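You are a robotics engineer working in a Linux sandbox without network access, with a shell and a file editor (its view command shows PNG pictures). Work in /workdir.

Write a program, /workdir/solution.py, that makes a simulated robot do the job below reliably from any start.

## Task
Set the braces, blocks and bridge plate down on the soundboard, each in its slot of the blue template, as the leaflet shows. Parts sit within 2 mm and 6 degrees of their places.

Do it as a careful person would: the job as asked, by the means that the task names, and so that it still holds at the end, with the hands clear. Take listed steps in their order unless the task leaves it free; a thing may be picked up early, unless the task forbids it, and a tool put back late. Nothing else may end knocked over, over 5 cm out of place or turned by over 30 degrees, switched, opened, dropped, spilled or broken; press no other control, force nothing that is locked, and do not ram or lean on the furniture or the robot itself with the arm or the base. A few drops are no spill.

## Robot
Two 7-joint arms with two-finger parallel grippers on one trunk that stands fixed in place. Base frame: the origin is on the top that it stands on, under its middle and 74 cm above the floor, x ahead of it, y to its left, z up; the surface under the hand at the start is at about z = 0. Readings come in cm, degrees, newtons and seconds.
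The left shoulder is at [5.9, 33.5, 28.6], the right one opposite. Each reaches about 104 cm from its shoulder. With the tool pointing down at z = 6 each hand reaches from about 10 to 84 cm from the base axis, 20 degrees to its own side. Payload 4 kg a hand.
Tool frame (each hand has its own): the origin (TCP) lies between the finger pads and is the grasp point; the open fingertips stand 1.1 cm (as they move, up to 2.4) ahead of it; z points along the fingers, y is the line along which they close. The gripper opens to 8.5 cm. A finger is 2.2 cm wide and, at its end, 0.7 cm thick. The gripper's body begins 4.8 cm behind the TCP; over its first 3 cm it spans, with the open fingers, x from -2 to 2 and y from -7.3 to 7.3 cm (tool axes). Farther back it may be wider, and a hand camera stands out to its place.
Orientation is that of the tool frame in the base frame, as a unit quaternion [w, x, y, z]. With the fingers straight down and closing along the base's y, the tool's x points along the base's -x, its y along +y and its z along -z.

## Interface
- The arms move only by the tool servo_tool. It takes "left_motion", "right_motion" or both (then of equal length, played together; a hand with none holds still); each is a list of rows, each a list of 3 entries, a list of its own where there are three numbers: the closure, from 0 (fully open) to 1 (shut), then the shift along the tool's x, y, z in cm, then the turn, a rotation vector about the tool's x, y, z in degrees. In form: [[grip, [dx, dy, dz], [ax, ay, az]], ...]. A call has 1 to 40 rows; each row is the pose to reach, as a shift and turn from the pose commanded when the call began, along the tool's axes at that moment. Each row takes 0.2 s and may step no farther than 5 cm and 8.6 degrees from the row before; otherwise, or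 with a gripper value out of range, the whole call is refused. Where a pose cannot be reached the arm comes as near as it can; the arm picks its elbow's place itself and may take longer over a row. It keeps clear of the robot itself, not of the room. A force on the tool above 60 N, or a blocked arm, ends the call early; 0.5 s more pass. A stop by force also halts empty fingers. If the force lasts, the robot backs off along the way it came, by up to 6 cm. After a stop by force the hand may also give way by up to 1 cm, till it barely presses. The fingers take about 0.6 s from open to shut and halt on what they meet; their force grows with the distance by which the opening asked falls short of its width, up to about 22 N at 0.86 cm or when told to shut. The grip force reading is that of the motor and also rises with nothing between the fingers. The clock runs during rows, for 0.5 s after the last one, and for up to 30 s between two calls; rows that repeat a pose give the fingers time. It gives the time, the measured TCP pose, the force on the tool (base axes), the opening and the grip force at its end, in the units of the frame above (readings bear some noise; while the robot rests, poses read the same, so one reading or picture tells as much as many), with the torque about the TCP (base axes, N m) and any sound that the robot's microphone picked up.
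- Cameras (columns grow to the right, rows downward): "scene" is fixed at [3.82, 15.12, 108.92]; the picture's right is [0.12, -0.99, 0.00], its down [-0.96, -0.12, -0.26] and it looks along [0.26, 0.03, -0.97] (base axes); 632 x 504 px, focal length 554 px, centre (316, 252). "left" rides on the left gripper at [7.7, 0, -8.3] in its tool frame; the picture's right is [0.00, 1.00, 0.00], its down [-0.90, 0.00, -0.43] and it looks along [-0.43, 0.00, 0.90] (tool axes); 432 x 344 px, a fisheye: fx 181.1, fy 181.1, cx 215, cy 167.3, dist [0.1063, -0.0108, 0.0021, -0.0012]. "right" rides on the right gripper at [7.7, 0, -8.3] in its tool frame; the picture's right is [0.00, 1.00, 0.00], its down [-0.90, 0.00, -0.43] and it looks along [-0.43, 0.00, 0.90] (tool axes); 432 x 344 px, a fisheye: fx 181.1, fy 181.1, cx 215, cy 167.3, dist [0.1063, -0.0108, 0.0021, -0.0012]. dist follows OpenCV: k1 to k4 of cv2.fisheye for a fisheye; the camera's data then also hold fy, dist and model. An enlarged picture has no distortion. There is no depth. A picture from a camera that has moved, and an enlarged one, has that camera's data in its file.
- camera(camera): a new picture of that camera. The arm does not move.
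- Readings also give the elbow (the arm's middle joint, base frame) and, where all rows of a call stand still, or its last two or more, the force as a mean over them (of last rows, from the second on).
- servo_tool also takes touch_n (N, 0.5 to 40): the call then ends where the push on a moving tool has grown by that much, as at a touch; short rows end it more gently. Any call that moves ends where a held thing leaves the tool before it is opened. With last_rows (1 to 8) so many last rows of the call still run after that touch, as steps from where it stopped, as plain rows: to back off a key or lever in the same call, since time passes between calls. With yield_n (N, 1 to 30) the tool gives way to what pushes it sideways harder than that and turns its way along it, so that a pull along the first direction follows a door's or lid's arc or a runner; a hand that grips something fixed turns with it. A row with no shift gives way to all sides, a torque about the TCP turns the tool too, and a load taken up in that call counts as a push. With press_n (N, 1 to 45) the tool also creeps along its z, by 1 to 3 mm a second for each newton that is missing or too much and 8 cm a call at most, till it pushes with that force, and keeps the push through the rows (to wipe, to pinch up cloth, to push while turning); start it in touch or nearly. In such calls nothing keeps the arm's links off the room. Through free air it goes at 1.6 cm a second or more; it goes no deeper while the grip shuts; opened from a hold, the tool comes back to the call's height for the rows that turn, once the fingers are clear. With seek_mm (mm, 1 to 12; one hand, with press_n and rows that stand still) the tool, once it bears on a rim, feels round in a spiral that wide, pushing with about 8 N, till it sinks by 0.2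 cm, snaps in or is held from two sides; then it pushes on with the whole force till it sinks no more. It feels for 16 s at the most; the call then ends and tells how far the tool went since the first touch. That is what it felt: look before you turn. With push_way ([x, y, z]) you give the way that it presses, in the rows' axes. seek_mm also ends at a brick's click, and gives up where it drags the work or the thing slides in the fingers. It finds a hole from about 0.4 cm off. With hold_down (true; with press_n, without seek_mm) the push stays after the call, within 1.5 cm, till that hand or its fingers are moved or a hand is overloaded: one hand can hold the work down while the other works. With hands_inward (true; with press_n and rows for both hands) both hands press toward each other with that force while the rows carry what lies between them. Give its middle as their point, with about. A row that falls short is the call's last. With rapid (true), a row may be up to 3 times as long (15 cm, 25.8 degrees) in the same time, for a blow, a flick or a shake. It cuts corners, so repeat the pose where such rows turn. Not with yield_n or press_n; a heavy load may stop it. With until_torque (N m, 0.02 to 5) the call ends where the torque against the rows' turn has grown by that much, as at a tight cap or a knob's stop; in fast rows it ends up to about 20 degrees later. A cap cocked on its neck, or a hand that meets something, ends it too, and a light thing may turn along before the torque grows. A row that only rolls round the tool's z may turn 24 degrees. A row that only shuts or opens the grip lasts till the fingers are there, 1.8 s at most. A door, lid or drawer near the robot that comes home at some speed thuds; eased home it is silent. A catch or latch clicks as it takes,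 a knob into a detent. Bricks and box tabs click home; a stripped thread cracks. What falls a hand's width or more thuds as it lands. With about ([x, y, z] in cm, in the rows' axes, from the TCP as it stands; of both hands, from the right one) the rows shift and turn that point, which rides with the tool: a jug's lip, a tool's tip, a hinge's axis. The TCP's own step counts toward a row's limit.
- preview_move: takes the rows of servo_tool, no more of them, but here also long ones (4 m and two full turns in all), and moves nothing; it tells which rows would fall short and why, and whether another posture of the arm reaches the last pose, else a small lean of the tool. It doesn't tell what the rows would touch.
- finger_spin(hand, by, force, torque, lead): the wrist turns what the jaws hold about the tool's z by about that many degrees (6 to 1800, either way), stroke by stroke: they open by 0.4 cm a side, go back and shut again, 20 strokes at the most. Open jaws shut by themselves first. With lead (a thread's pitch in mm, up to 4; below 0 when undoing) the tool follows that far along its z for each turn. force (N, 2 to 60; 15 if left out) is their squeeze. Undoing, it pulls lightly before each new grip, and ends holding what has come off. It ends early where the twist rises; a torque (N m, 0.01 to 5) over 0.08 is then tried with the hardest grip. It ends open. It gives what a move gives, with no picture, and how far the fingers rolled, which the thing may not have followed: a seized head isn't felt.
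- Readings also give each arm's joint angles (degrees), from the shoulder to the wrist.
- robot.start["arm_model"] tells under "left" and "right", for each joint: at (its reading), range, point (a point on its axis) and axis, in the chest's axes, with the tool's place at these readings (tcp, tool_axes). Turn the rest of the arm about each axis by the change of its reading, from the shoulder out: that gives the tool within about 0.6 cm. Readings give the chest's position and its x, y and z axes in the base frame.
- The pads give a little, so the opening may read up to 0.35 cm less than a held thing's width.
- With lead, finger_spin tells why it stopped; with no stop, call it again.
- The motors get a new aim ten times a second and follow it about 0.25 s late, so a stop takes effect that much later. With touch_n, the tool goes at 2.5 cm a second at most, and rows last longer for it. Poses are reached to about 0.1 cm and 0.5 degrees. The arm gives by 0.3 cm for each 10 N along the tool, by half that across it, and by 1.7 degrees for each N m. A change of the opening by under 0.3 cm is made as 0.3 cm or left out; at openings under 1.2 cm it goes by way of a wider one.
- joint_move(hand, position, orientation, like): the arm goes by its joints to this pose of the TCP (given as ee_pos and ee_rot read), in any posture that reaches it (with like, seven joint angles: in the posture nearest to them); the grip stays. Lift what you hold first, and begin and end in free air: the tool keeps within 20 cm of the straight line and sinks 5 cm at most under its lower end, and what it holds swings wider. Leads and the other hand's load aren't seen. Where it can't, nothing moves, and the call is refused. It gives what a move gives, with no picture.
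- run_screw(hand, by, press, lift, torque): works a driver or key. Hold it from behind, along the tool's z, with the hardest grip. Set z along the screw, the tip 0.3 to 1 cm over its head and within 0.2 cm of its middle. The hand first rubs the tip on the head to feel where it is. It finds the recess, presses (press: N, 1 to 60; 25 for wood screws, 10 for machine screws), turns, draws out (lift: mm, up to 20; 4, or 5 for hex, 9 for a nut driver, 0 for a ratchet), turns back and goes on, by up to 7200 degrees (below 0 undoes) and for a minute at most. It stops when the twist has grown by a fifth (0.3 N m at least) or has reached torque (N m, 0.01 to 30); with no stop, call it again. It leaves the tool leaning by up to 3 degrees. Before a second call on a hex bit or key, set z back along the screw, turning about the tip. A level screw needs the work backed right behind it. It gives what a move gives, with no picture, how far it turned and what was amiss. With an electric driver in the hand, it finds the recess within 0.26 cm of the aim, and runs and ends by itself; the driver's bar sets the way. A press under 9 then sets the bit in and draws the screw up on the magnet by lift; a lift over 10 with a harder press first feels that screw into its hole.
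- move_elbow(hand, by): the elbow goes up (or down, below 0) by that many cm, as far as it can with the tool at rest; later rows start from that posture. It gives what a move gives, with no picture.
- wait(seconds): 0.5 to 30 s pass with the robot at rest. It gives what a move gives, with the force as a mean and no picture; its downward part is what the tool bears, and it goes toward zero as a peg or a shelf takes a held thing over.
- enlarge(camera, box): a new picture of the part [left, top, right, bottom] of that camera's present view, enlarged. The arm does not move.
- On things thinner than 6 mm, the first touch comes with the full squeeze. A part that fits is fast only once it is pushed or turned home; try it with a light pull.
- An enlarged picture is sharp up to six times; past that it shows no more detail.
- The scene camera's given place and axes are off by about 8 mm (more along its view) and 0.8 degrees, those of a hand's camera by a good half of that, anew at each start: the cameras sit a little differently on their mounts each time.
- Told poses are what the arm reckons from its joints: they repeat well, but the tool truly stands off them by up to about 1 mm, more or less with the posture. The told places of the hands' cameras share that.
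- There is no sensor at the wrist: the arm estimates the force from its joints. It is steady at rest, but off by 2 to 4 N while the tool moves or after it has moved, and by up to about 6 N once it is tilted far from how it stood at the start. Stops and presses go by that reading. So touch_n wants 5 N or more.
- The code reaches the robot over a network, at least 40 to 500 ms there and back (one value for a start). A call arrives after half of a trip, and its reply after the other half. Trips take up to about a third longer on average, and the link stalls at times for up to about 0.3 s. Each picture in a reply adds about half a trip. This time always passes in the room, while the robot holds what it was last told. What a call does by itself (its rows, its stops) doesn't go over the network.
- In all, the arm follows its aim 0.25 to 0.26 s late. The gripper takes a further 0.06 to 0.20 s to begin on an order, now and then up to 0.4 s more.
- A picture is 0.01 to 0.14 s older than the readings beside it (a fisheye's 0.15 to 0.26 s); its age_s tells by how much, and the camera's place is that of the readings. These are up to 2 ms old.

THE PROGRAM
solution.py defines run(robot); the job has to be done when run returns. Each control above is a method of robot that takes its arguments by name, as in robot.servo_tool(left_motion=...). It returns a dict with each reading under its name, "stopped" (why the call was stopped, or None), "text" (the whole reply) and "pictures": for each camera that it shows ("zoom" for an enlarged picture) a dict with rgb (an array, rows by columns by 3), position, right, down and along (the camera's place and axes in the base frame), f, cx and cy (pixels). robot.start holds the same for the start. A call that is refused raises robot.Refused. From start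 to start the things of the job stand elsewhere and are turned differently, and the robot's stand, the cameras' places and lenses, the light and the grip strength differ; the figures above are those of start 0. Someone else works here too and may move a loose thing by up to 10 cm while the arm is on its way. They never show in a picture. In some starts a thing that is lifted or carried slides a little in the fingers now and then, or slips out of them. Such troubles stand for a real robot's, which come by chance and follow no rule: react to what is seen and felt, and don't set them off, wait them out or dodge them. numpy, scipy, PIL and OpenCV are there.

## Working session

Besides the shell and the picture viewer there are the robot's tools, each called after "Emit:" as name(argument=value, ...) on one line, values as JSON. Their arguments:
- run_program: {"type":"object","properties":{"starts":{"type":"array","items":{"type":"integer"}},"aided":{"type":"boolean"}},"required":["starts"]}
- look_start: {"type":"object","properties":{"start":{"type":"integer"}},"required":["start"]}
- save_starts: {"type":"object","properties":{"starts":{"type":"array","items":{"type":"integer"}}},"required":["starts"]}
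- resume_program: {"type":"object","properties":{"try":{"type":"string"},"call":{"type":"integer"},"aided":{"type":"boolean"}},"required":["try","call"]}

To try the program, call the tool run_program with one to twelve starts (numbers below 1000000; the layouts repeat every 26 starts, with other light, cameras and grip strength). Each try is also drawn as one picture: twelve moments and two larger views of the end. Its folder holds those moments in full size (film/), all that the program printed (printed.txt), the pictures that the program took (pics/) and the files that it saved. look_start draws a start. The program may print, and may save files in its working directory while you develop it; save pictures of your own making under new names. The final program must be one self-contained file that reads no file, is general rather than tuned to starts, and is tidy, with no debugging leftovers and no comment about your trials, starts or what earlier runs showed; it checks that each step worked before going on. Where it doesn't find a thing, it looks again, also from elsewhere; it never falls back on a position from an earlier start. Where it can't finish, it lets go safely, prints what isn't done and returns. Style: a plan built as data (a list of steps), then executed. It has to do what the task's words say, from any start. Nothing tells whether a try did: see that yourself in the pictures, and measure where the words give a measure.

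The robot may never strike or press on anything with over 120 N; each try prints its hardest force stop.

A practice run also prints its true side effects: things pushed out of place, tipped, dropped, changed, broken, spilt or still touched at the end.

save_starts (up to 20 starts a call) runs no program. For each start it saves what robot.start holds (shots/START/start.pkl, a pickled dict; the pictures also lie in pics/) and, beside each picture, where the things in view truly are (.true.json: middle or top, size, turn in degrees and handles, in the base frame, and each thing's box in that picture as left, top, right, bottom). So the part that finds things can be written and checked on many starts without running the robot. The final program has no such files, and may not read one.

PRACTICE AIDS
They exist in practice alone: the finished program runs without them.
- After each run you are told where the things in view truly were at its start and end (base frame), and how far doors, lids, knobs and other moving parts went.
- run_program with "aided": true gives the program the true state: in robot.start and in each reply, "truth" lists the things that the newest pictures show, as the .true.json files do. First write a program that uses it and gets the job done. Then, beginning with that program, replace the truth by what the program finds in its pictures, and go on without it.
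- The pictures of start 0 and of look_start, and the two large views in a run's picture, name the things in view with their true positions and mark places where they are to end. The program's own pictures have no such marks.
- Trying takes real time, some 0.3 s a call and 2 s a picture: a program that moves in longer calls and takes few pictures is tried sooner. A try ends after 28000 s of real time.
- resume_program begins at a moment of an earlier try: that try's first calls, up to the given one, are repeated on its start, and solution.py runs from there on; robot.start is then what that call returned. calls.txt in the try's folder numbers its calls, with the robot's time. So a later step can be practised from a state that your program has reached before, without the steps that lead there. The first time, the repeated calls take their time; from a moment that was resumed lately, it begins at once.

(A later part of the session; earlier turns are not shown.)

```bash
cd /workdir; cat src/80_*
```

```text
# ---------------------------------------------------------------- moving about and looking

LOOKS = 70  # places that one search may go to


def around(points, radius):
    """The corners of a level square round each point."""
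    return (np.reshape(points, (-1, 1, 3)) + rectangle(2 * radius, 2 * radius, 0)).reshape(-1, 3)


def side_offsets(part, sides):
    """Where a camera may stand, from the part, to see it from those sides."""
    return [part.foot[:3, :3] @ (x, side * y, z) for x, y, z in ((0, 17, 19), (9, 17, 20), (-9, 17, 20), (0, 15, 26))
            for side in sides]


class Worker:
    """Moves the arms through the room and keeps what is known of it up to date."""

    def __init__(self, robot):
        self.hands = [Hand(robot, name) for name in ("left", "right")]
        template = self.find_template(robot)
        self.room = Room(self.hands, template, Walls([hand.overview for hand in self.hands], template))
        self.able = []       # the hands whose cameras are calibrated
        self.hints = []      # the points of each thing that showed but could not be made out
        self.suspect = None  # where a part was lost
        self.begun = False   # a part has been touched
        self.unsure = False  # something went wrong that may have disturbed the seated parts

    def find_template(self, robot):
        """The template's rough pose, from the hands' cameras or else from the fixed one."""
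        for _ in range(3):
            template = spot_template([hand.overview for hand in self.hands])
            if template is None:
                picture = robot.camera(camera="scene")["pictures"]["scene"]
                template = spot_template([View(picture, Camera(picture), pose(picture["position"] - LENS))])
            if template is not None:
                return template
            for hand in self.hands:
                hand.look_round()
        raise Trouble("the template is not to be seen")

    def travel(self, hand, angles, goal=None):
        """Takes the arm to a posture, with an idle other one out of the way. Returns whether there was a free way."""
        other = self.room.other(hand)
        if angles is not PARKING and other.load is None:
            self.park(other)
        goal = hand.chain.forward(angles)[0] if goal is None else goal
        for _ in range(4):
            stops = self.room.route(hand, hand.angles, angles, hand.riding, other.angles)
            if stops is None:
                break
            if all(hand.swing(stop, goal if stop is angles else hand.chain.forward(stop)[0]) for stop in stops):
                return True
        return False

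    def park(self, hand):
        if abs(hand.angles - PARKING).max() > 15 and not self.travel(hand, PARKING):
            raise Trouble(f"the {hand.name} arm has no free way to its rest")

    def look(self, hand, points):
        view = hand.look(points)
        other = self.room.other(hand)
        view.hidden = view.behind(np.vstack([
            self.room.fixed, hand.chain.body(hand.angles, hand_shape(round(hand.opening, 1)))[0],
            other.chain.body(other.angles, HAND_ROUGHLY)[0]]))
        view.hidden[[0, -1]] = view.hidden[:, [0, -1]] = 1
        return view

    def viewpoints(self, hand, target, eyes, yaws):
        """Yields postures that put the camera at one of the eyes, with the target in plain sight."""
        for pitch, swivel, eye in itertools.product((0, 20, -20, 40), SWIVELS[:3], eyes):
            if gaps_to_spheres(beads(eye, target + 2 * unit(eye - target), 0, 1), self.room.fixed).min() < 0:
                continue
            goals = [pose(eye) @ tool_turn(yaw, pitch) @ pose(-LENS) for yaw in yaws]
            askew = [np.linalg.norm((hand.pixels(goal, target) - (215, 110)) / (110, 65)) for goal in goals]
            postures = [hand.chain.posture(goal, swivel) for goal, off in zip(goals, askew) if off < 1]
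            postures = [angles for angles in postures
                        if angles is not None and abs(angles[0]) < BACKWARD
                        and self.room.gap_in_travel(hand, angles, hand.riding) > 0.5]
            if postures:
                yield min(postures, key=lambda angles: abs(angles - hand.angles).max())

    def face(self, target, offsets, hands=None, yaws=range(0, 360, 30)):
        """Takes a camera to one of the offsets from the target, the earlier the better. Returns its hand, or None."""
        for hand in hands or self.hands_for(target):
            for angles in itertools.islice(self.viewpoints(hand, target, [target + way for way in offsets], yaws), 3):
                if self.travel(hand, angles):
                    return hand
        return None

    def hands_for(self, point):
        """The hands with a calibrated camera, the handier for that place first."""
        return sorted(self.able, key=lambda hand: np.linalg.norm(point - hand.chain.shoulder)
                      + 25 * (abs(hand.angles - PARKING).max() < 15))

    def calibrate(self, hand, turned):
        """Finds how the hand's camera sits, from views of the template that are turned against each other."""
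        room, views = self.room, []
        inward = heading(hand.chain.shoulder - room.template[:3, 3])
        offsets = [(0, 0, 26)] + [move(flat(0, 0, 0, inward + way), (9, 0, 25)) for way in (180, 0, 90, -90)]
        for turn, x, y in ((-135, -6, 0), (-45, 5, 3), (45, -6, 0), (135, 5, -3)):
            target = move(room.template, (x, y, 0))
            if self.face(target, offsets, [hand], [inward + turned + turn + by for by in (0, 20, -20)]):
                views.append(self.look(hand, around(target, 20)))
        template = calibrate(views, room.template, [part.corners for part in room.parts]) if len(views) > 1 else None
        if template is not None:
            self.able.append(hand)
            room.template, room.walls = template, Walls([each.overview for each in self.hands], template)
            for view in views:
                self.note(view)

    def review(self, wood, part):
        """Checks a known part against the wood that a view shows. Returns whether the view casts doubt on it."""
        room, view, rested = self.room, wood.view, self.room.without(part).rested
        wood, cover = wood.without(grown(view.cover(room.hiding(wood.pale, part)), 2)), view.cover([part.corners])
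        expected = cv2.countNonZero(cover & wood.clear)
        if not view.sees_well(part.middle) or expected < 150 or wood.shown(part) < 0.3:
            return False
        patch = wood.at(part)
        if len(patch.pixels) < 0.2 * expected or len(patch.rim) < 12:
            room.loose.remove(part)
            self.hints.append(part.middle[None])
            return False
        fitted = (patch.fitted if is_ready(part) and not part.tumbled else patch.refitted)(part, rested)
        match = patch.match(fitted)
        own = patch.within(grown(cover, view.span(0.35, 3, 12)))  # where another one has come to touch it
        if match < 0.7 and len(own.rim) > max(12, 0.65 * own.border.sum()):
            if own.match(apart := own.fitted(part, rested)) > 0.75:
                fitted, match = apart, own.match(apart)
        if match < 0.5:
            return True
        part.stance, part.foot = fitted.stance, fitted.foot
        return False

    def sought(self, doubted):
        return [*self.missing(), *(part.shape.size[0] for part in doubted if part in self.room.loose)]

    def discover(self, patch, doubted):
        """Adds the part that a patch shows, in place of the doubted ones that it overlaps."""
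        room, lost = self.room, self.sought(doubted) if self.begun else []
        part = patch.view.sees_well(patch.spot) and patch.recognised(room.without(*doubted).rested, lost)
        if not part:
            return None
        part.tumbled = self.begun or not is_ready(part)
        room.loose = [old for old in room.loose if old not in doubted or not patch.overlap(old)] + [part]
        if part.shape is PLATE and room.rests is None:
            room.rests = [] if room.on_board(part.middle) else [raised(part.foot, -REST_SIZE[2])]
        return part

    def hint_at(self, patch):
        """Keeps the place of a patch that could not be made out, if its size is that of a part or a piece of one."""
        raised_spots, spots = (patch.view.on_plane(patch.pixels[::5], z) for z in (TEMPLATE_TOP + 0.5, 0.8))
        on_blue = TEMPLATE.under(local(self.room.template, raised_spots)).mean() > 0.5
        if (0.25 if on_blue else 0.8) < len(patch.pixels) * patch.view.grain(spots[0]) ** 2 < 80:
            self.hints.append(raised_spots if self.room.on_board(raised_spots).mean() > 0.5 else spots)

    def unexplained(self, wood, doubted, bridging):
        """The pieces of wood on the table that belong neither to a known part nor to the plate's rest."""
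        room, view = self.room, wood.view
        rests = view.cover([move(foot, cuboid(*np.add(REST_SIZE, 0.8))) for foot in room.rests or []])
        pieces = wood.without(grown(view.cover(room.hiding(wood.pale, *doubted)), 2)).pieces(bridging)
        return [piece for piece in pieces
                if room.walls.gaps(as_spheres(piece.spot))[0] > 0.6 and rests[piece.mask > 0].mean() < 0.85]

    def untangle(self, pieces, doubted):
        """Looks for long braces among pieces of spruce that have run together or are cut apart."""
        if pieces:
            for strip in replace(pieces[0], mask=np.max([piece.mask for piece in pieces], axis=0)).strips(3):
                if len(strip.pixels) and not self.discover(strip, doubted):
                    self.hint_at(strip)

    def note(self, view):
        """Brings the list of loose parts up to date with a view. Returns the parts that it casts doubt on."""
        room = self.room
        template = fit_template(view, room.template, [part.corners for part in room.parts])
        backdrop = BLUE_OR_PLATE if any(step.shape is PLATE for step in room.seated) else BLUE
        pale, dark = woods(view, room.template if template is None else template, backdrop)
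        doubted = [part for part in list(room.loose) if self.review(pale if part.shape.pale else dark, part)]
        for wood, bridging in itertools.product((dark, pale), (3, 1)):
            if wood is pale and bridging == 1 and self.begun and max(self.sought(doubted), default=0) > 6:
                self.untangle(self.unexplained(wood, doubted, 1), doubted)
            for patch in self.unexplained(wood, doubted, bridging):
                if not self.discover(patch, doubted) and bridging == 1:
                    self.hint_at(patch)
        known = grown(view.cover([part.corners for part in room.parts]), 2)
        colours = view.colours(view.project(TABLE_GRID))
        table = is_wood(colours) & (abs(paleness(colours)) < 0.02) | ~view.spared(known, TABLE_GRID)
        room.bare |= table & view.spared(view.hidden, TABLE_GRID) & ~room.on_board(TABLE_GRID)
        return [part for part in doubted if part in room.loose]

    def missing(self):
        """The lengths of the parts that are still to be set and have not been seen."""
        return (Counter(step.shape.size[0] for step in PLAN if step not in self.room.seated)
                - Counter(part.shape.size[0] for part in self.room.loose))

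    def examine(self, spot, earlier_eyes):
        """Looks at a place from a new side, if possible with nothing fixed in front of it or behind it."""
        def crowding(offset):
            sight = np.linspace(np.r_[spot + offset, 0], np.r_[spot + (0, 0, 1), 5], 25)
            return -min(0, gaps_to_spheres(sight, self.room.fixed).min())

        offsets = [(0, 0, 30)] + [move(flat(0, 0, 0, way), (aside, 0, 27))
                                  for aside in (11, 19) for way in range(0, 360, 45)]
        offsets = [offset for offset in offsets if all(np.linalg.norm(spot + offset - eye) > 10 for eye in earlier_eyes)]
        hand = self.face(spot, sorted(offsets, key=crowding)[:7])
        if hand:
            earlier = len(self.hints)
            self.note(self.look(hand, around(spot, 18)))
            near = [hint for hint in self.hints[earlier:] if np.linalg.norm(hint - spot, axis=1).min() < 5]
            for hint in sorted(near, key=len, reverse=True)[:2]:
                if self.missing():
                    self.note(self.look(hand, around(hint, 3)))
            earlier_eyes.append(move(hand.tool, LENS))

    def rub(self, hand, reach, shifts):
        """Presses the shut fingertips on a part and takes it through the level shifts. Returns whether it could."""
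        hand.set_opening(0)
        if not self.travel(hand, reach.angles, reach.hover):
            return False
        hand.slide(raised(reach.tool, 2), touch_n=7)
        hand.slide(raised(reach.tool, -0.8), stride=0.25, touch_n=5)
        hand.play([shifted(hand.aim, shift) for shift in shifts], press_n=6, push_way=(-hand.tool[2, :3]).tolist())
        hand.rise()
        return True

    def drag(self, part, away=(0, 0, 0)):
        """Drags a part to where it has more room, if possible in the direction `away`. Returns whether it could."""
        for hand in self.hands_for(part.middle):
            reach, shift = plan_drag(self.room, hand, part, away) or (None, None)
            if reach and self.rub(hand, reach, np.linspace((0, 0, 0), shift, 12)):
                self.unsure = True
                return True
        return False

    def stir(self, spot):
        """Drags what cannot be made out there by one end, if it can only be a lost part. Returns whether it did."""
        room = self.room
        hints = [hint for hint in self.hints if np.linalg.norm(hint.mean(axis=0) - spot) < 3 and len(hint) > 3]
        if not hints or not self.begun:
            return False
        hint = max(hints, key=len)
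        way = max(hint - hint.mean(axis=0), key=np.linalg.norm)
        end = hint.mean(axis=0) + unit(way) * max(0, np.linalg.norm(way) - 1.5)
        ours = BOARD.distance(local(room.template, end)) < 1 or room.is_bare(as_spheres(end))
        return ours and self.drag(room.rested(Part(stances_of(SHORT_BRACE)[1], flat(*end, heading(way)))), unit(way))

    def search(self, steps):
        """Looks at what has not been made out, and over the table, till the parts for these steps are known.

        Any other part that has just been lost is looked for, too, for a while. Returns whether they are known.
        """
        def found():
            return not any(step.shape.size[0] in self.missing() for step in steps)

        room, near, visits, eyes, stirs = self.room, self.suspect, [], [], 0
        grid = [move(room.template, (x, y, -TEMPLATE_TOP)) for x in range(-63, 28, 18) for y in range(-27, 28, 18)]
        self.hints += [] if near is None else [near * (1, 1, 0) + [(0, 0, 1)]]
        for look in range(LOOKS):
            if found() and (near is None or look > 8 or not self.missing()):
                break
            middle = np.mean([part.middle for part in room.loose] or [room.template[:3, 3]], axis=0)
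            hinted = [spot for spot in (hint.mean(axis=0) for hint in self.hints) if room.gap_to_parts(spot) > 0.5]
            spots = [(spot, toll) for spots, toll in ((hinted, 0), (grid, 14)) for spot in spots if room.in_bounds(spot)]
            repeats = [sum(np.linalg.norm(spot - visit) < 5 for visit in visits) for spot, _ in spots]
            costs = [toll + (10 + toll) * count + 1000 * (count > 2)
                     + np.linalg.norm(spot - (middle if near is None else near))
                     for (spot, toll), count in zip(spots, repeats)]
            (spot, toll), count = spots[np.argmin(costs)], repeats[np.argmin(costs)]
            self.examine(spot, eyes if count else [])
            visits.append(spot)
            eyes += [move(hand.tool, LENS) for hand in self.hands]
            if count == 2 and not toll and stirs < 4 and not found() and self.stir(spot):
                stirs, visits, eyes = stirs + 1, [visit for visit in visits if np.linalg.norm(spot - visit) > 5], []
                self.hints = [hint for hint in self.hints if np.linalg.norm(hint.mean(axis=0) - spot) > 5] + [spot[None]]
        self.hints, self.suspect = [], None
        return found()

    def confirm(self, view, part):
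        """Measures a part anew, as far as the view shows it."""
        before = part.frame
        doubted = self.note(view)
        distance, angle = gap_between(before, part.frame)
        if part in doubted:
            raise self.lost(part, f"the {part.shape.name} does not look as it did")
        if part not in self.room.loose or distance > 1.5 or angle > 20:
            raise Trouble(f"the {part.shape.name} is not where it was", near=part.middle)

    def lost(self, part, why):
        """Forgets where a part is, so that it is looked for anew. Returns the trouble."""
        self.room.loose.remove(part)
        return Trouble(why, near=part.middle)

    def find_facing(self, part):
        """Looks at a brace from the side to see that it is upright, and of a cross brace which it is and how it faces."""
        mark = NOTCH_X if part.shape.notch_z else part.shape.size[0] / 2 - 0.5
        marks = move(part.frame, [(-mark, 0, 0.9), (mark, 0, 0.9)])
        offsets = [offset for offset in side_offsets(part, (1, -1)) if self.room.gap_to_boxes(
            np.vstack([beads(mark, part.middle + offset, 0.3, 0.3) for mark in marks]), skip=part) > 0]
        while part.unclear and (hand := self.face(part.middle, offsets)):
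            view = self.look(hand, around(part.corners[:4], 2))
            self.confirm(view, part)
            part.tumbled = False
            if part.shape.notch_z:
                options = [Part(standing(shape), part.foot @ turn)
                           for shape in (WIDE_BRACE, SLIM_BRACE) for turn in (pose(), HALF_TURN)]
                *_, second, best = sorted(options, key=lambda option: notch_evidence(view, option))
                if notch_evidence(view, best) > max(0.025, 1.5 * notch_evidence(view, second)):
                    part.stance, part.foot, part.facing_known = best.stance, best.foot, True
            offsets = [offset for offset in offsets if np.linalg.norm(part.middle + offset - view.eye[:3, 3]) > 4]
```

```bash
cd /workdir; cat src/90_*
```

```text
# ---------------------------------------------------------------- the job

VIEW_HEIGHT = 2.0  # of a held part over the template while both are measured: clear of the seated braces
SUNK = 0.15        # over its seat, a part counts as in its slot
THIN = 0.75        # a lower part leaves the fingers so little hold that its height has to be felt
ATTEMPTS = 14      # transfers that a step may take

PECKS = [move(flat(0, 0, 0, 137.5 * turn), (0.035 * turn ** 0.5, 0, 0)) for turn in range(45)]  # an even spread

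# The slim brace's way from the lap joint into its slot: x, y and z of its notch, the dip of its long end, its yaw.
INTO_SLOT = [
    (0, 0, 0.55, 0, 0), (0.12, 0, 0.55, 0.4, 0),                                      # the long end dips,
    (0.12, 0, 0.55, 1.0, 1.3), (0.12, 0, 0.55, 1.4, -1.5), (0.12, 0, 0.55, 1.8, 1.5),  # sways into the slot
    (0.12, 0, 0.55, 2.1, -0.8), (-0.2, 0, 0.55, 2.1, 0),                              # and butts on its end;
    (-0.2, 0.12, 0.35, 1.4, 0.4), (-0.2, -0.12, 0.2, 0.8, -0.4), (-0.2, 0.12, 0.08, 0.3, 0.4),  # the rest follows
    (0, 0, 0, 0, 0)]


def about_notch(x, y, z, dip=0, yaw=0):
    return pose((x + NOTCH_X, y, z), (0, -dip, yaw)) @ pose((-NOTCH_X, 0, 0))


CIRCLING = [move(flat(0, 0, 0, 1440 * share), (0.22 * np.sin(np.pi * share), 0, 0)) for share in np.linspace(0, 1, 37)]


class Job(Worker):
    """Carries out the plan."""

    def __init__(self, robot):
        super().__init__(robot)
        self.attempts = Counter()  # by step, and by step, hand and grasp
        self.fumbles = 0           # tries in a row to take a part

    def feel(self, hand, part, reach):
        """Touches a thin part with the shut fingertips. Returns how much higher it lies than was thought."""
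        def height(tool):
            """Of the shut fingertips over the part."""
            tips = local(part.foot, move(tool, rectangle(PAD_WIDTH, 1.4, tip_reach(0))))
            return tips[:, 2].min() - part.stance.size[2]

        above = hand.aim
        hand.set_opening(0)
        hand.slide(raised(above, -height(above) - 1.1), stride=0.15, touch_n=5)
        touched, higher = hand.stopped, height(hand.tool)
        hand.slide(above)
        hand.set_opening(reach.opening)
        if not touched:
            raise self.lost(part, f"the {part.shape.name} is not to be felt")
        return higher

    def take(self, hand, part, grasp):
        """Measures the part twice more on the way down, grips it and lifts it."""
        higher = 0
        for height in (2.5, 0):
            self.confirm(self.look(hand, around(part.corners, 4)), part)
            reach = plan_reach(self.room, hand, part, grasp.tool, grasp.width)
            if reach is None:
                raise Trouble(f"there is no room for the fingers at the {part.shape.name}")
            if abs(reach.opening - hand.asked) > 0.1:
                hand.set_opening(reach.opening)
            hand.over(reach.tool)
            if not hand.slide(raised(reach.tool, height + higher), touch_n=7):
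                raise self.lost(part, f"the fingers met something at the {part.shape.name}")
            if height and part.stance.size[2] < THIN:
                higher = self.feel(hand, part, reach)
        hand.settle(raised(reach.tool, higher))
        fits = hand.grip(part, grasp.width)
        if not fits and (is_ready(part) or part.shape is PLATE or hand.opening < 0.4):
            hand.release(reach.opening)
            raise self.lost(part, f"the fingers missed the {part.shape.name}")
        self.room.loose.remove(part)
        miss = (inv(raised(part.frame, higher) @ grasp.tool) @ hand.tool)[:3, 3]
        hand.load, hand.held = part, inv(grasp.holding @ pose(miss * (1, 0, 1)))
        self.fumbles, self.unsure = 0, True
        hand.rise()
        if not fits:
            raise Trouble(f"the {part.shape.name} is held askew")

    def set_down(self, hand, reach):
        """Leaves the held part on the table."""
        if not self.travel(hand, reach.angles, reach.hover):
            raise Trouble(f"there is no free way for the {hand.load.shape.name}")
        hand.slide(raised(reach.tool, 1.8), touch_n=7)
        hand.slide(raised(reach.tool, -0.6), stride=0.25, touch_n=5)
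        hand.release(reach.opening)
        self.room.loose.append(reach.part)
        hand.rise()

    def hand_over(self, giver, give, relay):
        """Passes the held part to the other hand, which sets it down."""
        taker, take = relay.hand, relay.pick
        taker.set_opening(take.opening)
        if not (self.travel(giver, give.angles, give.hover) and giver.slide(give.tool)
                and self.travel(taker, take.angles, take.hover)):
            raise Trouble("the hands cannot get together")
        try:
            tool = giver.tool @ giver.held @ relay.grasp.holding
            if taker.slide(tool, touch_n=7) and taker.grip(take.part, relay.grasp.width):
                taker.load, taker.held = take.part, inv(relay.grasp.holding)
                giver.release(give.opening)
        finally:
            for hand, reach in ((taker, take), (giver, give)):
                if hand.load is None:
                    hand.set_opening(reach.opening)
                    hand.slide(reach.hover)
        if taker.load is None:
            raise Trouble(f"the other hand missed the {take.part.shape.name}")
        self.set_down(taker, relay.put)

    def showing_places(self, hand, seat):
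        """Poses of the tool beside the seat at which the slot's end and the held part's would show, the best first."""
        room, shape, lens = self.room, hand.load.shape, local(hand.held, LENS)
        side = np.sign(lens[0])
        end = shape.corners[side * shape.corners[:, 0] > 0]
        end = np.vstack([end + (side * out, 0, 0) for out in (0, 0.3, 0.6)])

        def flaws(frame):
            behind = ground_behind(move(frame, lens), move(frame, end))
            blue = BLUE.under(behind) & (gaps_to_spheres(as_spheres(move(room.template, behind)), room.fixed) > 0.3)
            crowding = max(0, 2 - room.gap_to_furniture(as_spheres(move(room.template @ frame, shape.corners))))
            return 10 * (1 - blue.mean()) + 2 * crowding + np.linalg.norm(local(seat, frame[:3, 3])[:2] + (side * 1.5, 0))

        frames = [raised(seat, VIEW_HEIGHT - seat[2, 3]) @ pose((x, way * (y + shape.size[1]), 0))
                  for x in (0, 1.5, -1.5, 3, -3) for y in (0.6, 1.2, 2) for way in (1, -1)]
        return [room.template @ frame @ inv(hand.held) for frame in sorted(frames, key=flaws)]

    def show(self, hand, tool, angles):
        """Brings the held part to a showing place, in a posture like `angles`. Returns whether it could."""
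        hover = raised(tool, HOVER_FLOOR - lowest(placed(tool, hand.riding)))
        postures = [hand.chain.follow(goal, angles) for goal in (tool, hover)]
        if any(posture is None or hand.chain.slack(posture) < 1 for posture in postures):
            return False
        spheres = hand.chain.body(postures, hand.riding).reshape(-1, 4)
        if self.room.gap_to_furniture(spheres) < -0.3 or self.room.gap_to_things(spheres) < 0:
            return False
        hand.rise()
        return self.travel(hand, postures[1], hover) and hand.slide(tool)

    def line_up(self, hand, reach):
        """Measures the held part and the template in one view. Returns the tool's pose that seats the part."""
        room, shape = self.room, hand.load.shape
        seat = inv(room.template) @ reach.part.frame
        reached = (tool for tool in self.showing_places(hand, seat) if self.show(hand, tool, reach.angles))
        for tool in itertools.islice(reached, 3):
            view = self.look(hand, around(move(tool @ hand.held, shape.corners[:4]), 4 if shape.pale else 5.5))
            held = Part(standing(shape), hand.tool @ hand.held)
            template = fit_template(view, room.template, [part.corners for part in room.parts + [held]])
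            if template is not None:
                higher = template[2, 3] - TEMPLATE_TOP
                frame = fit_held(view, raised(held.frame, higher), shape)
                if frame is not None:
                    hand.held = inv(hand.tool) @ raised(frame, -higher)
                    return template @ seat @ inv(frame) @ hand.tool
        raise Trouble(f"the {shape.name} cannot be lined up with its slot")

    def join(self, hand, goal):
        """Works the slim brace into the lap joint and its slot. Returns whether it may be let go."""
        def tool(*station):
            return goal @ hand.held @ about_notch(*station) @ inv(hand.held)

        def passes(spot, edge):
            low = tool(*spot, edge - 0.3)
            hand.slide(low, stride=0.3)
            return hand.tool[2, 3] - low[2, 3] < 0.14

        def peck(spots, edges):
            """Taps at one spot after the other till the brace gets past the edges at those heights."""
            for spot in spots:
                high = tool(*spot, 1.9)
                hand.play([raised(hand.aim, high[2, 3] - hand.aim[2, 3])] * 2 + [high])
                if all(passes(spot, edge) for edge in edges):
                    return spot
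            raise Trouble("the cross braces do not go together")

        aside = 0.3 * np.sign(inv(hand.held)[0, 3] - NOTCH_X)  # so that only the other's notch lets it pass
        hand.settle(tool(aside, 0, 1.9))
        _, across = peck([(aside, x) for x, _, _ in PECKS], edges=[1.55])
        x, y = peck([(x, across + 0.6 * y) for x, y, _ in PECKS], edges=[1.55, 0.8])
        stations = np.add(INTO_SLOT, (x, y / 2, 0, 0, 0))
        hand.play([tool(*row) for a, b in zip(stations, stations[1:]) for row in np.linspace(a, b, 5)[1:]])
        return self.press(hand, goal) < SLOT_DEPTH

    def press(self, hand, goal):
        """Lowers the held part till it bears. Returns how far it then is over its seat."""
        hand.slide(raised(goal, -0.3), stride=0.25, touch_n=5)
        if hand.tool[2, 3] - goal[2, 3] > SUNK:
            hand.slide(goal, stride=0.1, touch_n=7)
        return hand.tool[2, 3] - goal[2, 3]

    def insert(self, hand, goal):
        """Lowers the held part and feels for the slot. Returns whether it sank in."""
        hand.over(goal)
        if hand.load.shape is SLIM_BRACE:
            return self.join(hand, goal)
        hand.settle(raised(goal, 0.8))
        height = self.press(hand, goal)
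        for _ in range(2):
            if height > SUNK:
                hand.play([hand.aim], press_n=6, seek_mm=2, push_way=(-hand.tool[2, :3]).tolist())
                height = hand.tool[2, 3] - goal[2, 3]
        return height <= SUNK

    def seat(self, hand, step, reach):
        """Sets the held part into its slot and lets go. One that slips out right over the slot may well fall in."""
        goal = self.line_up(hand, reach)
        with contextlib.suppress(Slip):
            if not self.insert(hand, goal):
                raise Trouble(f"the {step.shape.name} does not go into its slot")
        hand.release(reach.opening)
        self.room.seated[step] = Part(standing(step.shape), self.room.template @ step.seat)
        hand.rise()

    def judge(self, view, steps):
        """Whether the view shows the parts of these steps in their seats; None for one that it cannot tell of."""
        room = self.room
        template = fit_template(view, room.template, [part.corners for part in room.parts])
        return [None if template is None else shows_seated(
            view, template, step, [part.corners for part in room.parts if part is not room.seated[step]])
            for step in steps]

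    def verdicts(self, step, side):
        """Whether each end of a part shows in its seat, as seen from one side."""
        part, length = self.room.seated[step], step.shape.size[0]
        hand = self.face(part.middle, side_offsets(part, [side]))
        spots = [move(part.frame, (x, 0, 0)) for x in ([0] if length < 11 else [-length / 4, length / 4])]
        return [self.judge(self.look(hand, around(spot, 7)), [step])[0] for spot in spots if hand]

    def sits(self, step):
        """Looks at a part from one side, and from the other if it is flat or in doubt."""
        verdicts = self.verdicts(step, 1)
        if step.shape is PLATE or not verdicts or not all(verdicts):
            verdicts += self.verdicts(step, -1)
        return verdicts.count(False) <= (step.shape is not PLATE and verdicts.count(True) > 1)

    def unseat(self, step):
        """Counts a step's part as loose again, and looks where it is."""
        part = self.room.seated.pop(step)
        self.examine(part.middle, [])
        if step.shape.size[0] in self.missing():
            self.room.loose.append(replace(part, tumbled=True))

    def check(self, hand, step, reach):
        """Makes sure that a part sits in its slot."""
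        if not (self.sits(step) or step.shape is PLATE and self.rub(hand, reach, CIRCLING) and self.sits(step)):
            self.unseat(step)
            raise Trouble(f"the {step.shape.name} does not sit in its slot")

    def inspect(self):
        """Looks over all the seated parts once more, and closely at the doubtful ones. Returns whether all sit."""
        room, steps, verdicts = self.room, list(self.room.seated), []
        for turn in (0, 90) if steps else ():
            offsets = [move(flat(0, 0, 0, turn + way), (17, 0, 27)) for way in (200, 20, 170, -10)]
            if hand := self.face(room.template[:3, 3], offsets):
                verdicts.append(self.judge(self.look(hand, around(room.template[:3, 3], 17)), steps))
        shown = [step for step, *seen in zip(steps, *verdicts) if any(seen) and False not in seen]
        out = [step for step in steps if step not in shown and not self.sits(step)]
        for step in out:
            print(f"Trouble: the {step.shape.name} has come out of its slot.")
            self.unseat(step)
        self.unsure = False
        return not out

    def candidates(self, step):
        """The loose parts that a step could use, the nearest to its slot first."""
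        def fitting():
            return [part for part in parts if part.shape is step.shape and not part.unclear]

        parts = sorted((part for part in self.room.loose if part.shape.size[0] == step.shape.size[0]),
                       key=lambda part: np.linalg.norm(part.middle - (self.room.template @ step.seat)[:3, 3]))
        for part in parts:
            if part.unclear and is_ready(part) and part in self.room.loose and not fitting():
                self.find_facing(part)
        if usable := [part for part in fitting() or parts if part in self.room.loose
                      and (part.unclear or part.shape is step.shape)]:
            return usable
        for part in parts:
            part.facing_known, part.tumbled = False, True
        raise Trouble(f"none of the parts looks like the {step.shape.name}")

    def transfers(self, step):
        """Yields ways to get on with a step: its part goes to the seat or to a better place, or another one yields."""
        def best(count, plan, part, aim):
            return itertools.islice(plain_first(plan(room, self.hands_for(part.middle), part, aim)), count)

        def clearing(others):
            for other in others:
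                yield from best(3, plan_clearing, other, parts[0])

        room, seat, parts = self.room, self.room.template @ step.seat, self.candidates(step)
        others = sorted(room.without(parts[0]).loose, key=lambda other: gap_of(parts[0], other))
        yield from clearing(other for other in others if lies_on(other, parts[0]))
        for stray in [part for part in room.loose if room.on_board(part.middle)]:
            yield from best(6, plan_staging, stray, seat) if stray in parts else clearing([stray])
        for part in parts:
            yield from best(4, plan_setting, part, seat)
        for part in parts[:2]:
            yield from best(6, plan_staging, part, seat)
        yield from clearing(other for other in others[:3] if gap_of(parts[0], other) < 7)

    def dislodge(self, part):
        """Drags a part that cannot be taken, or else one that hems it in, and has that looked for anew."""
        self.fumbles = 0
        for other in sorted(self.room.loose, key=lambda other: gap_of(part, other)):
            if gap_of(part, other) < 3 and self.drag(other):
                raise self.lost(other, f"the {other.shape.name} had to be dragged clear")
        raise Trouble(f"there is no way to take the {part.shape.name}")

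    def carry_out(self, step, transfer):
        """Takes the part that the hand hovers over, and gets it to where the transfer ends."""
        hand = transfer.hand
        self.attempts[step, hand, transfer.grasp] += 1
        self.fumbles, self.begun = self.fumbles + 1, True
        self.take(hand, transfer.pick.part, transfer.grasp)
        if transfer.to_slot:
            self.seat(hand, step, transfer.put)
            self.check(hand, step, transfer.put)
        elif transfer.relay:
            self.hand_over(hand, transfer.put, transfer.relay)
        else:
            self.set_down(hand, transfer.put)
        self.unsure = False

    def advance(self, step):
        """Makes one transfer toward a step."""
        for transfer in self.transfers(step):
            hand, pick = transfer.hand, transfer.pick
            if self.fumbles > 3:
                return self.dislodge(pick.part)
            if self.attempts[step, hand, transfer.grasp] < 2 and transfer.is_free(self.room):
                hand.set_opening(pick.opening)
                if self.travel(hand, pick.angles, pick.hover):
                    return self.carry_out(step, transfer)
        return self.dislodge(self.candidates(step)[0])

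    def put_away(self, hand):
        """Sets the held part down at a free place, else where it came from, else right below."""
        room, part = self.room, hand.load
        places = list(itertools.islice(free_places(room, part.shape.size, hand.tool[:3, 3]), 400)) + [part.foot]
        puts = plan_puts(room, hand, part, stances_of(part.shape), inv(hand.held), hand.span, places)
        for reach in itertools.islice(puts, 12):
            if room.route(hand, hand.angles, reach.angles, hand.riding):
                self.set_down(hand, reach)
                return
        hand.slide(raised(hand.aim, -hand.aim[2, 3]), touch_n=5)
        hand.release(hand.span + 1)
        self.hints.append(hand.tool[None, :3, 3])
        hand.rise()

    def recover(self):
        """Gets both hands up, and empty."""
        for hand in self.hands:
            hand.rise()
            if hand.load is not None:
                self.put_away(hand)

    def persist(self, action, attempts):
        """Repeats an action till it reports that it is done, recovering from troubles. Returns whether it did."""
        for _ in range(attempts):
            try:
                self.recover()
                if action():
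                    return True
            except Trouble as trouble:
                print(f"Trouble: {trouble}.")
                self.suspect = trouble.near
            except Exception as error:  # a refused call or a fit that breaks down must not leave a part in the hand
                print(f"Trouble: {error!r}.")
        return False

    def get_bearings(self):
        """Calibrates the cameras and looks for all the parts. Returns whether a hand can be used."""
        for turned, hand in itertools.product((0, 45), self.hands[::-1]):
            if hand not in self.able:
                self.calibrate(hand, turned)
        if self.able:
            self.search(PLAN)
        return bool(self.able)

    def undone(self):
        return [step for step in PLAN if step not in self.room.seated]

    def do(self, step):
        """Carries out a step of the plan. Returns whether its part sits in the slot."""
        while step not in self.room.seated and self.attempts[step] < ATTEMPTS:
            self.attempts[step] += 1
            if self.search([step]):
                self.advance(step)
            else:
                self.attempts[step] += ATTEMPTS // 2
        return step in self.room.seated

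    def work(self):
        """Goes through the open steps in order. Returns whether it is at an end: all done, or a step given up."""
        if self.unsure:
            self.inspect()
        return not all(self.do(step) for step in self.undone()) or self.inspect()

    def withdraw(self):
        for hand in self.hands:
            self.park(hand)
        return True


def run(robot):
    try:
        job = Job(robot)
    except Trouble as trouble:
        print(f"Nothing is done: {trouble}.")
        return
    if job.persist(job.get_bearings, 3):
        job.persist(job.work, 3 * ATTEMPTS)
    job.persist(job.withdraw, 4)
    undone = [step.shape.name for step in job.undone()]
    print("Not done: " + ", ".join(undone) if undone else "All parts sit in their slots.")
```

```bash
cd /workdir; cat src/50_* src/60_* 
```

```text
# ---------------------------------------------------------------- what stands in the way

LEAFLET_LEAN = 0.45  # cm backward for each cm of height
TRAVEL_FLOOR = 5.5   # over the tallest part
TRAVEL_ROOF = 92     # nothing is known of the room above
HOVER_FLOOR = TRAVEL_FLOOR + 1.5
TABLE_GRID = floor_grid(1.0)
JOINT_SWEEP = np.array((1, 1, 0.8, 0.8, 0.5, 0.5, 0.2))  # how much each joint moves the arm about


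class Walls:
    """The walls and the leaflet, taken to stand where the wood of the table is seen to end."""

    def __init__(self, views, template):
        grid = floor_grid(0.5)
        seen = np.any([is_wood(view.colours(view.project(grid))) for view in views], axis=0)
        _, labels = cv2.connectedComponents(cv2.morphologyEx(seen.astype(np.uint8), cv2.MORPH_OPEN, None))
        by_board = np.linalg.norm(grid - template[:3, 3], axis=2) < 18
        table = labels == np.argmax(np.bincount(labels[by_board], minlength=2)[1:]) + 1
        askew = wrap(heading(template[:2, 0]), 90)
        self.sides = [self.side(grid[table], flat(0, 0, 0, askew + way)) for way in (0, 90, -90)]
        ends = np.where(table, grid[..., 0], -99).max(axis=0)
        ends = cv2.morphologyEx(ends[None], cv2.MORPH_CLOSE, np.ones((1, 5)))[0]
        inside = (ends > template[0, 3] + 10) & (grid[0, :, 1] < self.sides[1][1] - 6)
        self.leaflet = np.c_[ends, grid[0, :, 1]][inside][::2]

    @staticmethod
    def side(points, frame):
        """The line along the frame's x that the wood reaches over 12 cm at least: normal and offset."""
        ahead, aside, _ = local(frame, points).T
        strips = np.round(aside)
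        return frame[:3, 0], sorted(ahead[strips == strip].max() for strip in np.unique(strips))[-12]

    def gaps(self, spheres):
        x, y, z, radius = spheres.T
        gaps = np.min([offset - spheres[:, :3] @ normal for normal, offset in self.sides], axis=0) - radius
        near = x + radius + 3 > self.leaflet[:, 0].min() + LEAFLET_LEAN * z
        ahead = self.leaflet[:, 0] + (LEAFLET_LEAN * z - x)[near, None]
        apart = np.hypot(np.maximum(ahead, 0) / np.hypot(1, LEAFLET_LEAN), self.leaflet[:, 1] - y[near, None])
        gaps[near] = np.minimum(gaps[near], apart.min(axis=1) - radius[near])
        return gaps


def gaps_to_box(spheres, foot, size):
    """How far each sphere is from a box, given by the middle of its underside."""
    beyond = abs(local(foot, spheres[:, :3]) - (0, 0, size[2] / 2)) - np.divide(size, 2)
    return np.linalg.norm(np.maximum(beyond, 0), axis=1) + np.minimum(beyond.max(axis=1), 0) - spheres[:, 3]


def gaps_to_spheres(spheres, others):
    return (cdist(spheres[:, :3], others[:, :3]) - others[:, 3]).min(axis=1) - spheres[:, 3]


class Room:
    """All that is known to stand about. Its gaps are what is left over a safety margin."""

    def __init__(self, hands, template, walls):
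        self.hands, self.template, self.walls = hands, template, walls
        self.fixed = np.vstack([CAMERA_POST] + [hand.chain.column for hand in hands])
        self.loose, self.seated, self.chance = [], {}, np.random.default_rng(0)
        self.rests = None  # the plate's rest, in a list, once the plate has been seen
        self.bare = np.zeros(TABLE_GRID.shape[:2], bool)

    @property
    def parts(self):
        return self.loose + list(self.seated.values())

    def other(self, hand):
        return self.hands[hand is self.hands[0]]

    def boxes(self, skip=None):
        return ([(part.foot, part.stance.size) for part in self.parts if part is not skip]
                + [(foot, REST_SIZE) for foot in self.rests or []])

    def hiding(self, pale, *but):
        """The corners of the parts that may hide pale or dark wood: the plate is too flat to hide a brace."""
        return [part.corners for part in self.parts if part not in but and not (pale and part.shape is PLATE)]

    def on_board(self, points):
        return BOARD.under(local(self.template, points))

    def in_bounds(self, point):
        """Whether a place is worth a look: inside the walls, and near the board or on the table beyond its tail."""
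        x, y, _ = local(self.template, point)
        return -70 < x < 33 and abs(y) < 42 and self.walls.gaps(as_spheres(point))[0] > 0

    def rested(self, part):
        """The part, let down onto whatever is under it."""
        level = flat(*part.foot[:2, 3], 0, heading(part.foot[:2, 0]))
        if part.shape is PLATE and self.rests is None and not self.on_board(part.middle):
            return replace(part, foot=raised(level, REST_SIZE[2]))
        runs = np.linspace(-1, 1, 41) * (part.stance.size[0] / 2 - 0.3)
        points = move(level, np.outer(runs, (1, 0, 0)))
        spots = local(self.template, points)
        tops = np.max([area.top * area.under(spots) for area in LAYERS], axis=0)
        for foot, size in self.boxes():
            under = (abs(local(foot, points)[:, :2]) < np.divide(size[:2], 2)).all(axis=1)
            tops[under] = np.maximum(tops[under], foot[2, 3] + size[2])
        slopes = np.linspace(-0.5, 0.5, 201)
        lifts = (tops - np.outer(slopes, runs)).max(axis=1)
        best = np.argmin(lifts + 0.01 * abs(slopes))
        return replace(part, foot=raised(level, lifts[best]) @ pose(turn=(0, -heading((1, slopes[best])), 0)))

    def gap_to_furniture(self, spheres):
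        return min(self.walls.gaps(spheres).min() - 0.8, gaps_to_spheres(spheres, self.fixed).min() - 0.5)

    def gap_to_parts(self, point):
        return min((gaps_to_box(as_spheres(point), *box)[0] for box in self.boxes()), default=np.inf)

    def gap_to_boxes(self, spheres, skip=None):
        """To the parts and the board."""
        spots = local(self.template, spheres[:, :3])
        gaps = [np.hypot(area.distance(spots), np.maximum(spheres[:, 2] - area.top, 0)) - spheres[:, 3]
                for area in LAYERS]
        return np.min(gaps + [gaps_to_box(spheres, *box) for box in self.boxes(skip)])

    def gap_to_things(self, spheres, skip=None):
        """To the parts, the board and the table."""
        low = spheres[spheres[:, 2] - spheres[:, 3] < 9]
        return min(self.gap_to_boxes(low, skip), lowest(low)) - 0.08 if len(low) else 3.0

    def without(self, *parts):
        room = copy.copy(self)
        room.loose = [other for other in self.loose if other not in parts]
        return room

    def bare_spots(self):
        return TABLE_GRID[::3, ::3][self.bare[::3, ::3]]

    def is_bare(self, spheres):
        """Whether the table has been seen bare all round under the spheres."""
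        rows, columns = (spheres[:, :2] - TABLE_GRID[0, 0, :2]).round().astype(int).T
        inner = cv2.erode(self.bare.astype(np.uint8), None, iterations=2, borderValue=0)
        return inner[rows.clip(0, len(inner) - 1), columns.clip(0, inner.shape[1] - 1)].all()

    def gap_in_travel(self, hand, postures, riding, other_at=PARKING):
        spheres = hand.chain.body(postures, riding).reshape(-1, 4)
        other = self.other(hand)
        other = other.chain.body(other_at, HAND_ROUGHLY if other.load is None else other.riding)[0]
        return min(self.gap_to_furniture(spheres), lowest(spheres) - TRAVEL_FLOOR, TRAVEL_ROOF - spheres[:, 2].max(),
                   gaps_to_spheres(spheres, other).min() - 2)

    def route(self, hand, start, goal, *setting):
        """The postures by which the arm gets from `start` to `goal` in straight joint moves; or None.

        Where the straight move is not free, two random trees grow toward each other.
        """
        needed = min(1.0, self.gap_in_travel(hand, [start, goal], *setting)) - 0.25

        def free(a, b):
            postures = np.linspace(a, b, int(abs(a - b).max() / 2.5) + 2)[::-1]
            if hand.refused and cdist(postures[:-1], hand.refused).min() < 6:
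                return False
            return all(self.gap_in_travel(hand, postures[first::4], *setting) > needed for first in (0, 2, 1, 3)
                       if first < len(postures))

        def grow(ways, aim):
            """Adds steps toward `aim` to a tree. Returns the way there, if it gets there."""
            way = ways[np.argmin(np.linalg.norm(([way[-1] for way in ways] - aim) * JOINT_SWEEP, axis=1))]
            for stop in np.linspace(way[-1], aim, int(np.linalg.norm((way[-1] - aim) * JOINT_SWEEP) / 12) + 2)[1:]:
                if not free(way[-1], stop):
                    return None
                way = way + [stop]
                ways.append(way)
            return way

        if free(start, goal):
            return [goal]
        if not free(goal, goal):
            return None
        trees, chance = ([[start]], [[goal]]), self.chance
        for attempt in range(1500):
            own, other = trees[attempt % 2], trees[1 - attempt % 2]
            near = chance.choice([own[chance.integers(len(own))][-1], start + chance.random() * (goal - start)])
            count = len(own)
            grow(own, np.clip(near + chance.normal(0, min(10 + attempt / 5, 35), 7), *hand.chain.handy_range))
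            joined = grow(other, own[-1][-1]) if len(own) > count else None
            if joined:
                way = (own[-1] + joined[-2::-1])[::-1 if attempt % 2 else 1]
                stops, index = [], 0
                while index < len(way) - 1:
                    index = next(ahead for ahead in range(len(way) - 1, index, -1)
                                 if ahead == index + 1 or free(way[index], way[ahead]))
                    stops.append(way[index])
                return stops
        return None


# ---------------------------------------------------------------- driving a hand

class Trouble(Exception):
    """Something did not go as it should; the step may be tried again, after a look at the place `near`."""

    def __init__(self, why, near=None):
        super().__init__(why)
        self.near = near


class Slip(Trouble):
    """A part has left the fingers."""


class Hand:
    """An arm with its gripper and camera, and the latest readings of it."""

    def __init__(self, robot, name):
        start = robot.start
        self.robot, self.name = robot, name
        self.chain = Chain(start["arm_model"][name], from_axes(start["chest position"], start["chest axes"]))
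        self.camera = Camera(start["pictures"][name])
        self.asked, self.refused = FULL_OPENING, []  # the opening asked for, and postures that the arm refused
        self.load, self.held, self.span = None, None, 0  # the part in the hand, its pose there and its width
        self.read(start)
        self.aim = self.tool
        self.overview = View(start["pictures"][name], self.camera, self.tool)

    def read(self, reply):
        axes = Rotation.from_quat(np.roll(reply[f"{self.name}_ee_rot"], -1)).as_matrix().T
        self.tool = from_axes(reply[f"{self.name}_ee_pos"], axes)
        self.angles = np.array(reply[f"{self.name}_joint angles"], float)
        self.opening = reply[f"{self.name}_gripper_width"]
        self.force = np.array(reply[f"{self.name}_force"], float)
        self.stopped = reply["stopped"]
        if self.stopped:
            self.aim = self.tool
        if self.load is not None and self.opening < self.span - 0.35:
            dropped, self.load = self.load, None
            raise Slip(f"the {dropped.shape.name} slipped out of the fingers", near=self.tool[:3, 3])

    @property
    def riding(self):
        """Spheres of the gripper and its load, in the tool frame."""
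        if self.load is None:
            return hand_shape(round(self.opening, 1))
        return loaded_hand(self.opening, self.load.shape, self.held)

    def play(self, poses, **options):
        """Goes through the poses, a row each. Returns whether the call ran to its end."""
        steps = [inv(self.aim) @ goal for goal in poses]
        rows = [[1 - self.asked / FULL_OPENING, step[:3, 3].tolist(), turn_of(step).tolist()] for step in steps]
        reply = self.robot.servo_tool(**{f"{self.name}_motion": rows}, **options)
        self.aim = poses[-1]
        self.read(reply)
        return not self.stopped

    def slide(self, goal, stride=1.5, **options):
        """Goes straight to `goal`, by `stride` cm a row at most."""
        distance, angle = gap_between(self.aim, goal)
        count = min(40, int(max(distance / stride, angle / 4)) + 1)
        return self.play([between(self.aim, goal, (row + 1) / count) for row in range(count)], **options)

    def set_opening(self, opening):
        self.asked = min(opening, FULL_OPENING)
        self.play([self.aim])

    def grip(self, part, width):
        """Closes gently on a part where it is that wide. Returns whether the fingers found it so."""
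        for opening in (width + 0.3, width - 0.2, 0):
            self.set_opening(opening)
        self.span = self.opening
        either = part.shape.notch_z > 0 and not part.facing_known  # of the two cross braces
        return abs(self.opening - width) < 0.14 + 0.2 * either

    def release(self, opening):
        self.load = None
        self.set_opening(opening)

    def swing(self, angles, goal, leg=50):
        """Goes by the joints to the pose `goal` in the posture `angles`. Returns whether the arm took the way.

        The legs are short enough to be straight; where the arm refuses one, it is offered shorter ones.
        """
        count = int(abs((angles - self.angles) * (1, 1, 1, 1, 1, 1, 0.4)).max() / leg) + 1
        for share, like in enumerate(np.linspace(self.angles, angles, count + 1)[1:], 1):
            aim = goal if share == count else self.chain.forward(like)[0]
            try:
                reply = self.robot.joint_move(
                    hand=self.name, position=aim[:3, 3].tolist(), like=like.tolist(),
                    orientation=np.roll(Rotation.from_matrix(aim[:3, :3]).as_quat(), 1).tolist())
            except self.robot.Refused:
                if leg > 15:
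                    return self.swing(angles, goal, 15)
                self.refused.append(like)
                return False
            self.aim = aim
            self.read(reply)
            if self.stopped:
                raise Trouble(f"the {self.name} arm was stopped: {self.stopped}")
            if np.linalg.norm(np.subtract(*self.chain.forward([self.angles, like])[1][:, 3])) > ELBOW_ROOM:
                self.refused.append(like)
                return False
        return True

    def over(self, goal):
        """Goes level till the tool stands over `goal`."""
        self.slide(raised(goal, self.aim[2, 3] - goal[2, 3]))

    def settle(self, goal):
        """Goes to `goal`, and makes up for half of what the arm falls short while that is much."""
        self.slide(goal)
        for _ in range(3):
            distance, angle = gap_between(self.tool, goal)
            if distance < 0.06 and angle < 0.25:
                break
            self.play([self.aim @ inv(self.tool) @ between(self.tool, goal, 0.5)])
            self.aim = goal

    def rise(self):
        """Goes straight up to the height of travel."""
        lacking = HOVER_FLOOR - lowest(placed(self.tool, self.riding))
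        if lacking > 1:
            self.slide(raised(self.aim, lacking))

    def look_round(self):
        """Takes a new whole picture from higher up."""
        self.slide(raised(self.aim, 5))
        self.read(self.robot.wait(seconds=0.5))
        self.overview = View(self.robot.camera(camera=self.name)["pictures"][self.name], self.camera, self.tool)

    def pixels(self, tool, points):
        """Where points show in the whole picture, with the tool at that pose."""
        return self.overview.project(move(self.overview.tool, local(tool, points)))

    def look(self, points):
        """Comes to rest and takes an enlarged picture of the points, as far as the camera sees them."""
        self.read(self.robot.wait(seconds=0.5))
        pixels, size = self.pixels(self.tool, points), self.overview.rgb.shape[1::-1]
        low, high = np.clip([pixels.min(axis=0), pixels.max(axis=0)], (95, 0), (size[0] - 95, 235))
        side = max(*(high - low), 72)
        corner = np.clip((low + high - side) / 2, 0, np.subtract(size, side))
        reply = self.robot.enlarge(camera=self.name, box=np.r_[corner, corner + side].astype(int).tolist())
        return View(reply["pictures"]["zoom"], self.camera, self.tool)
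```

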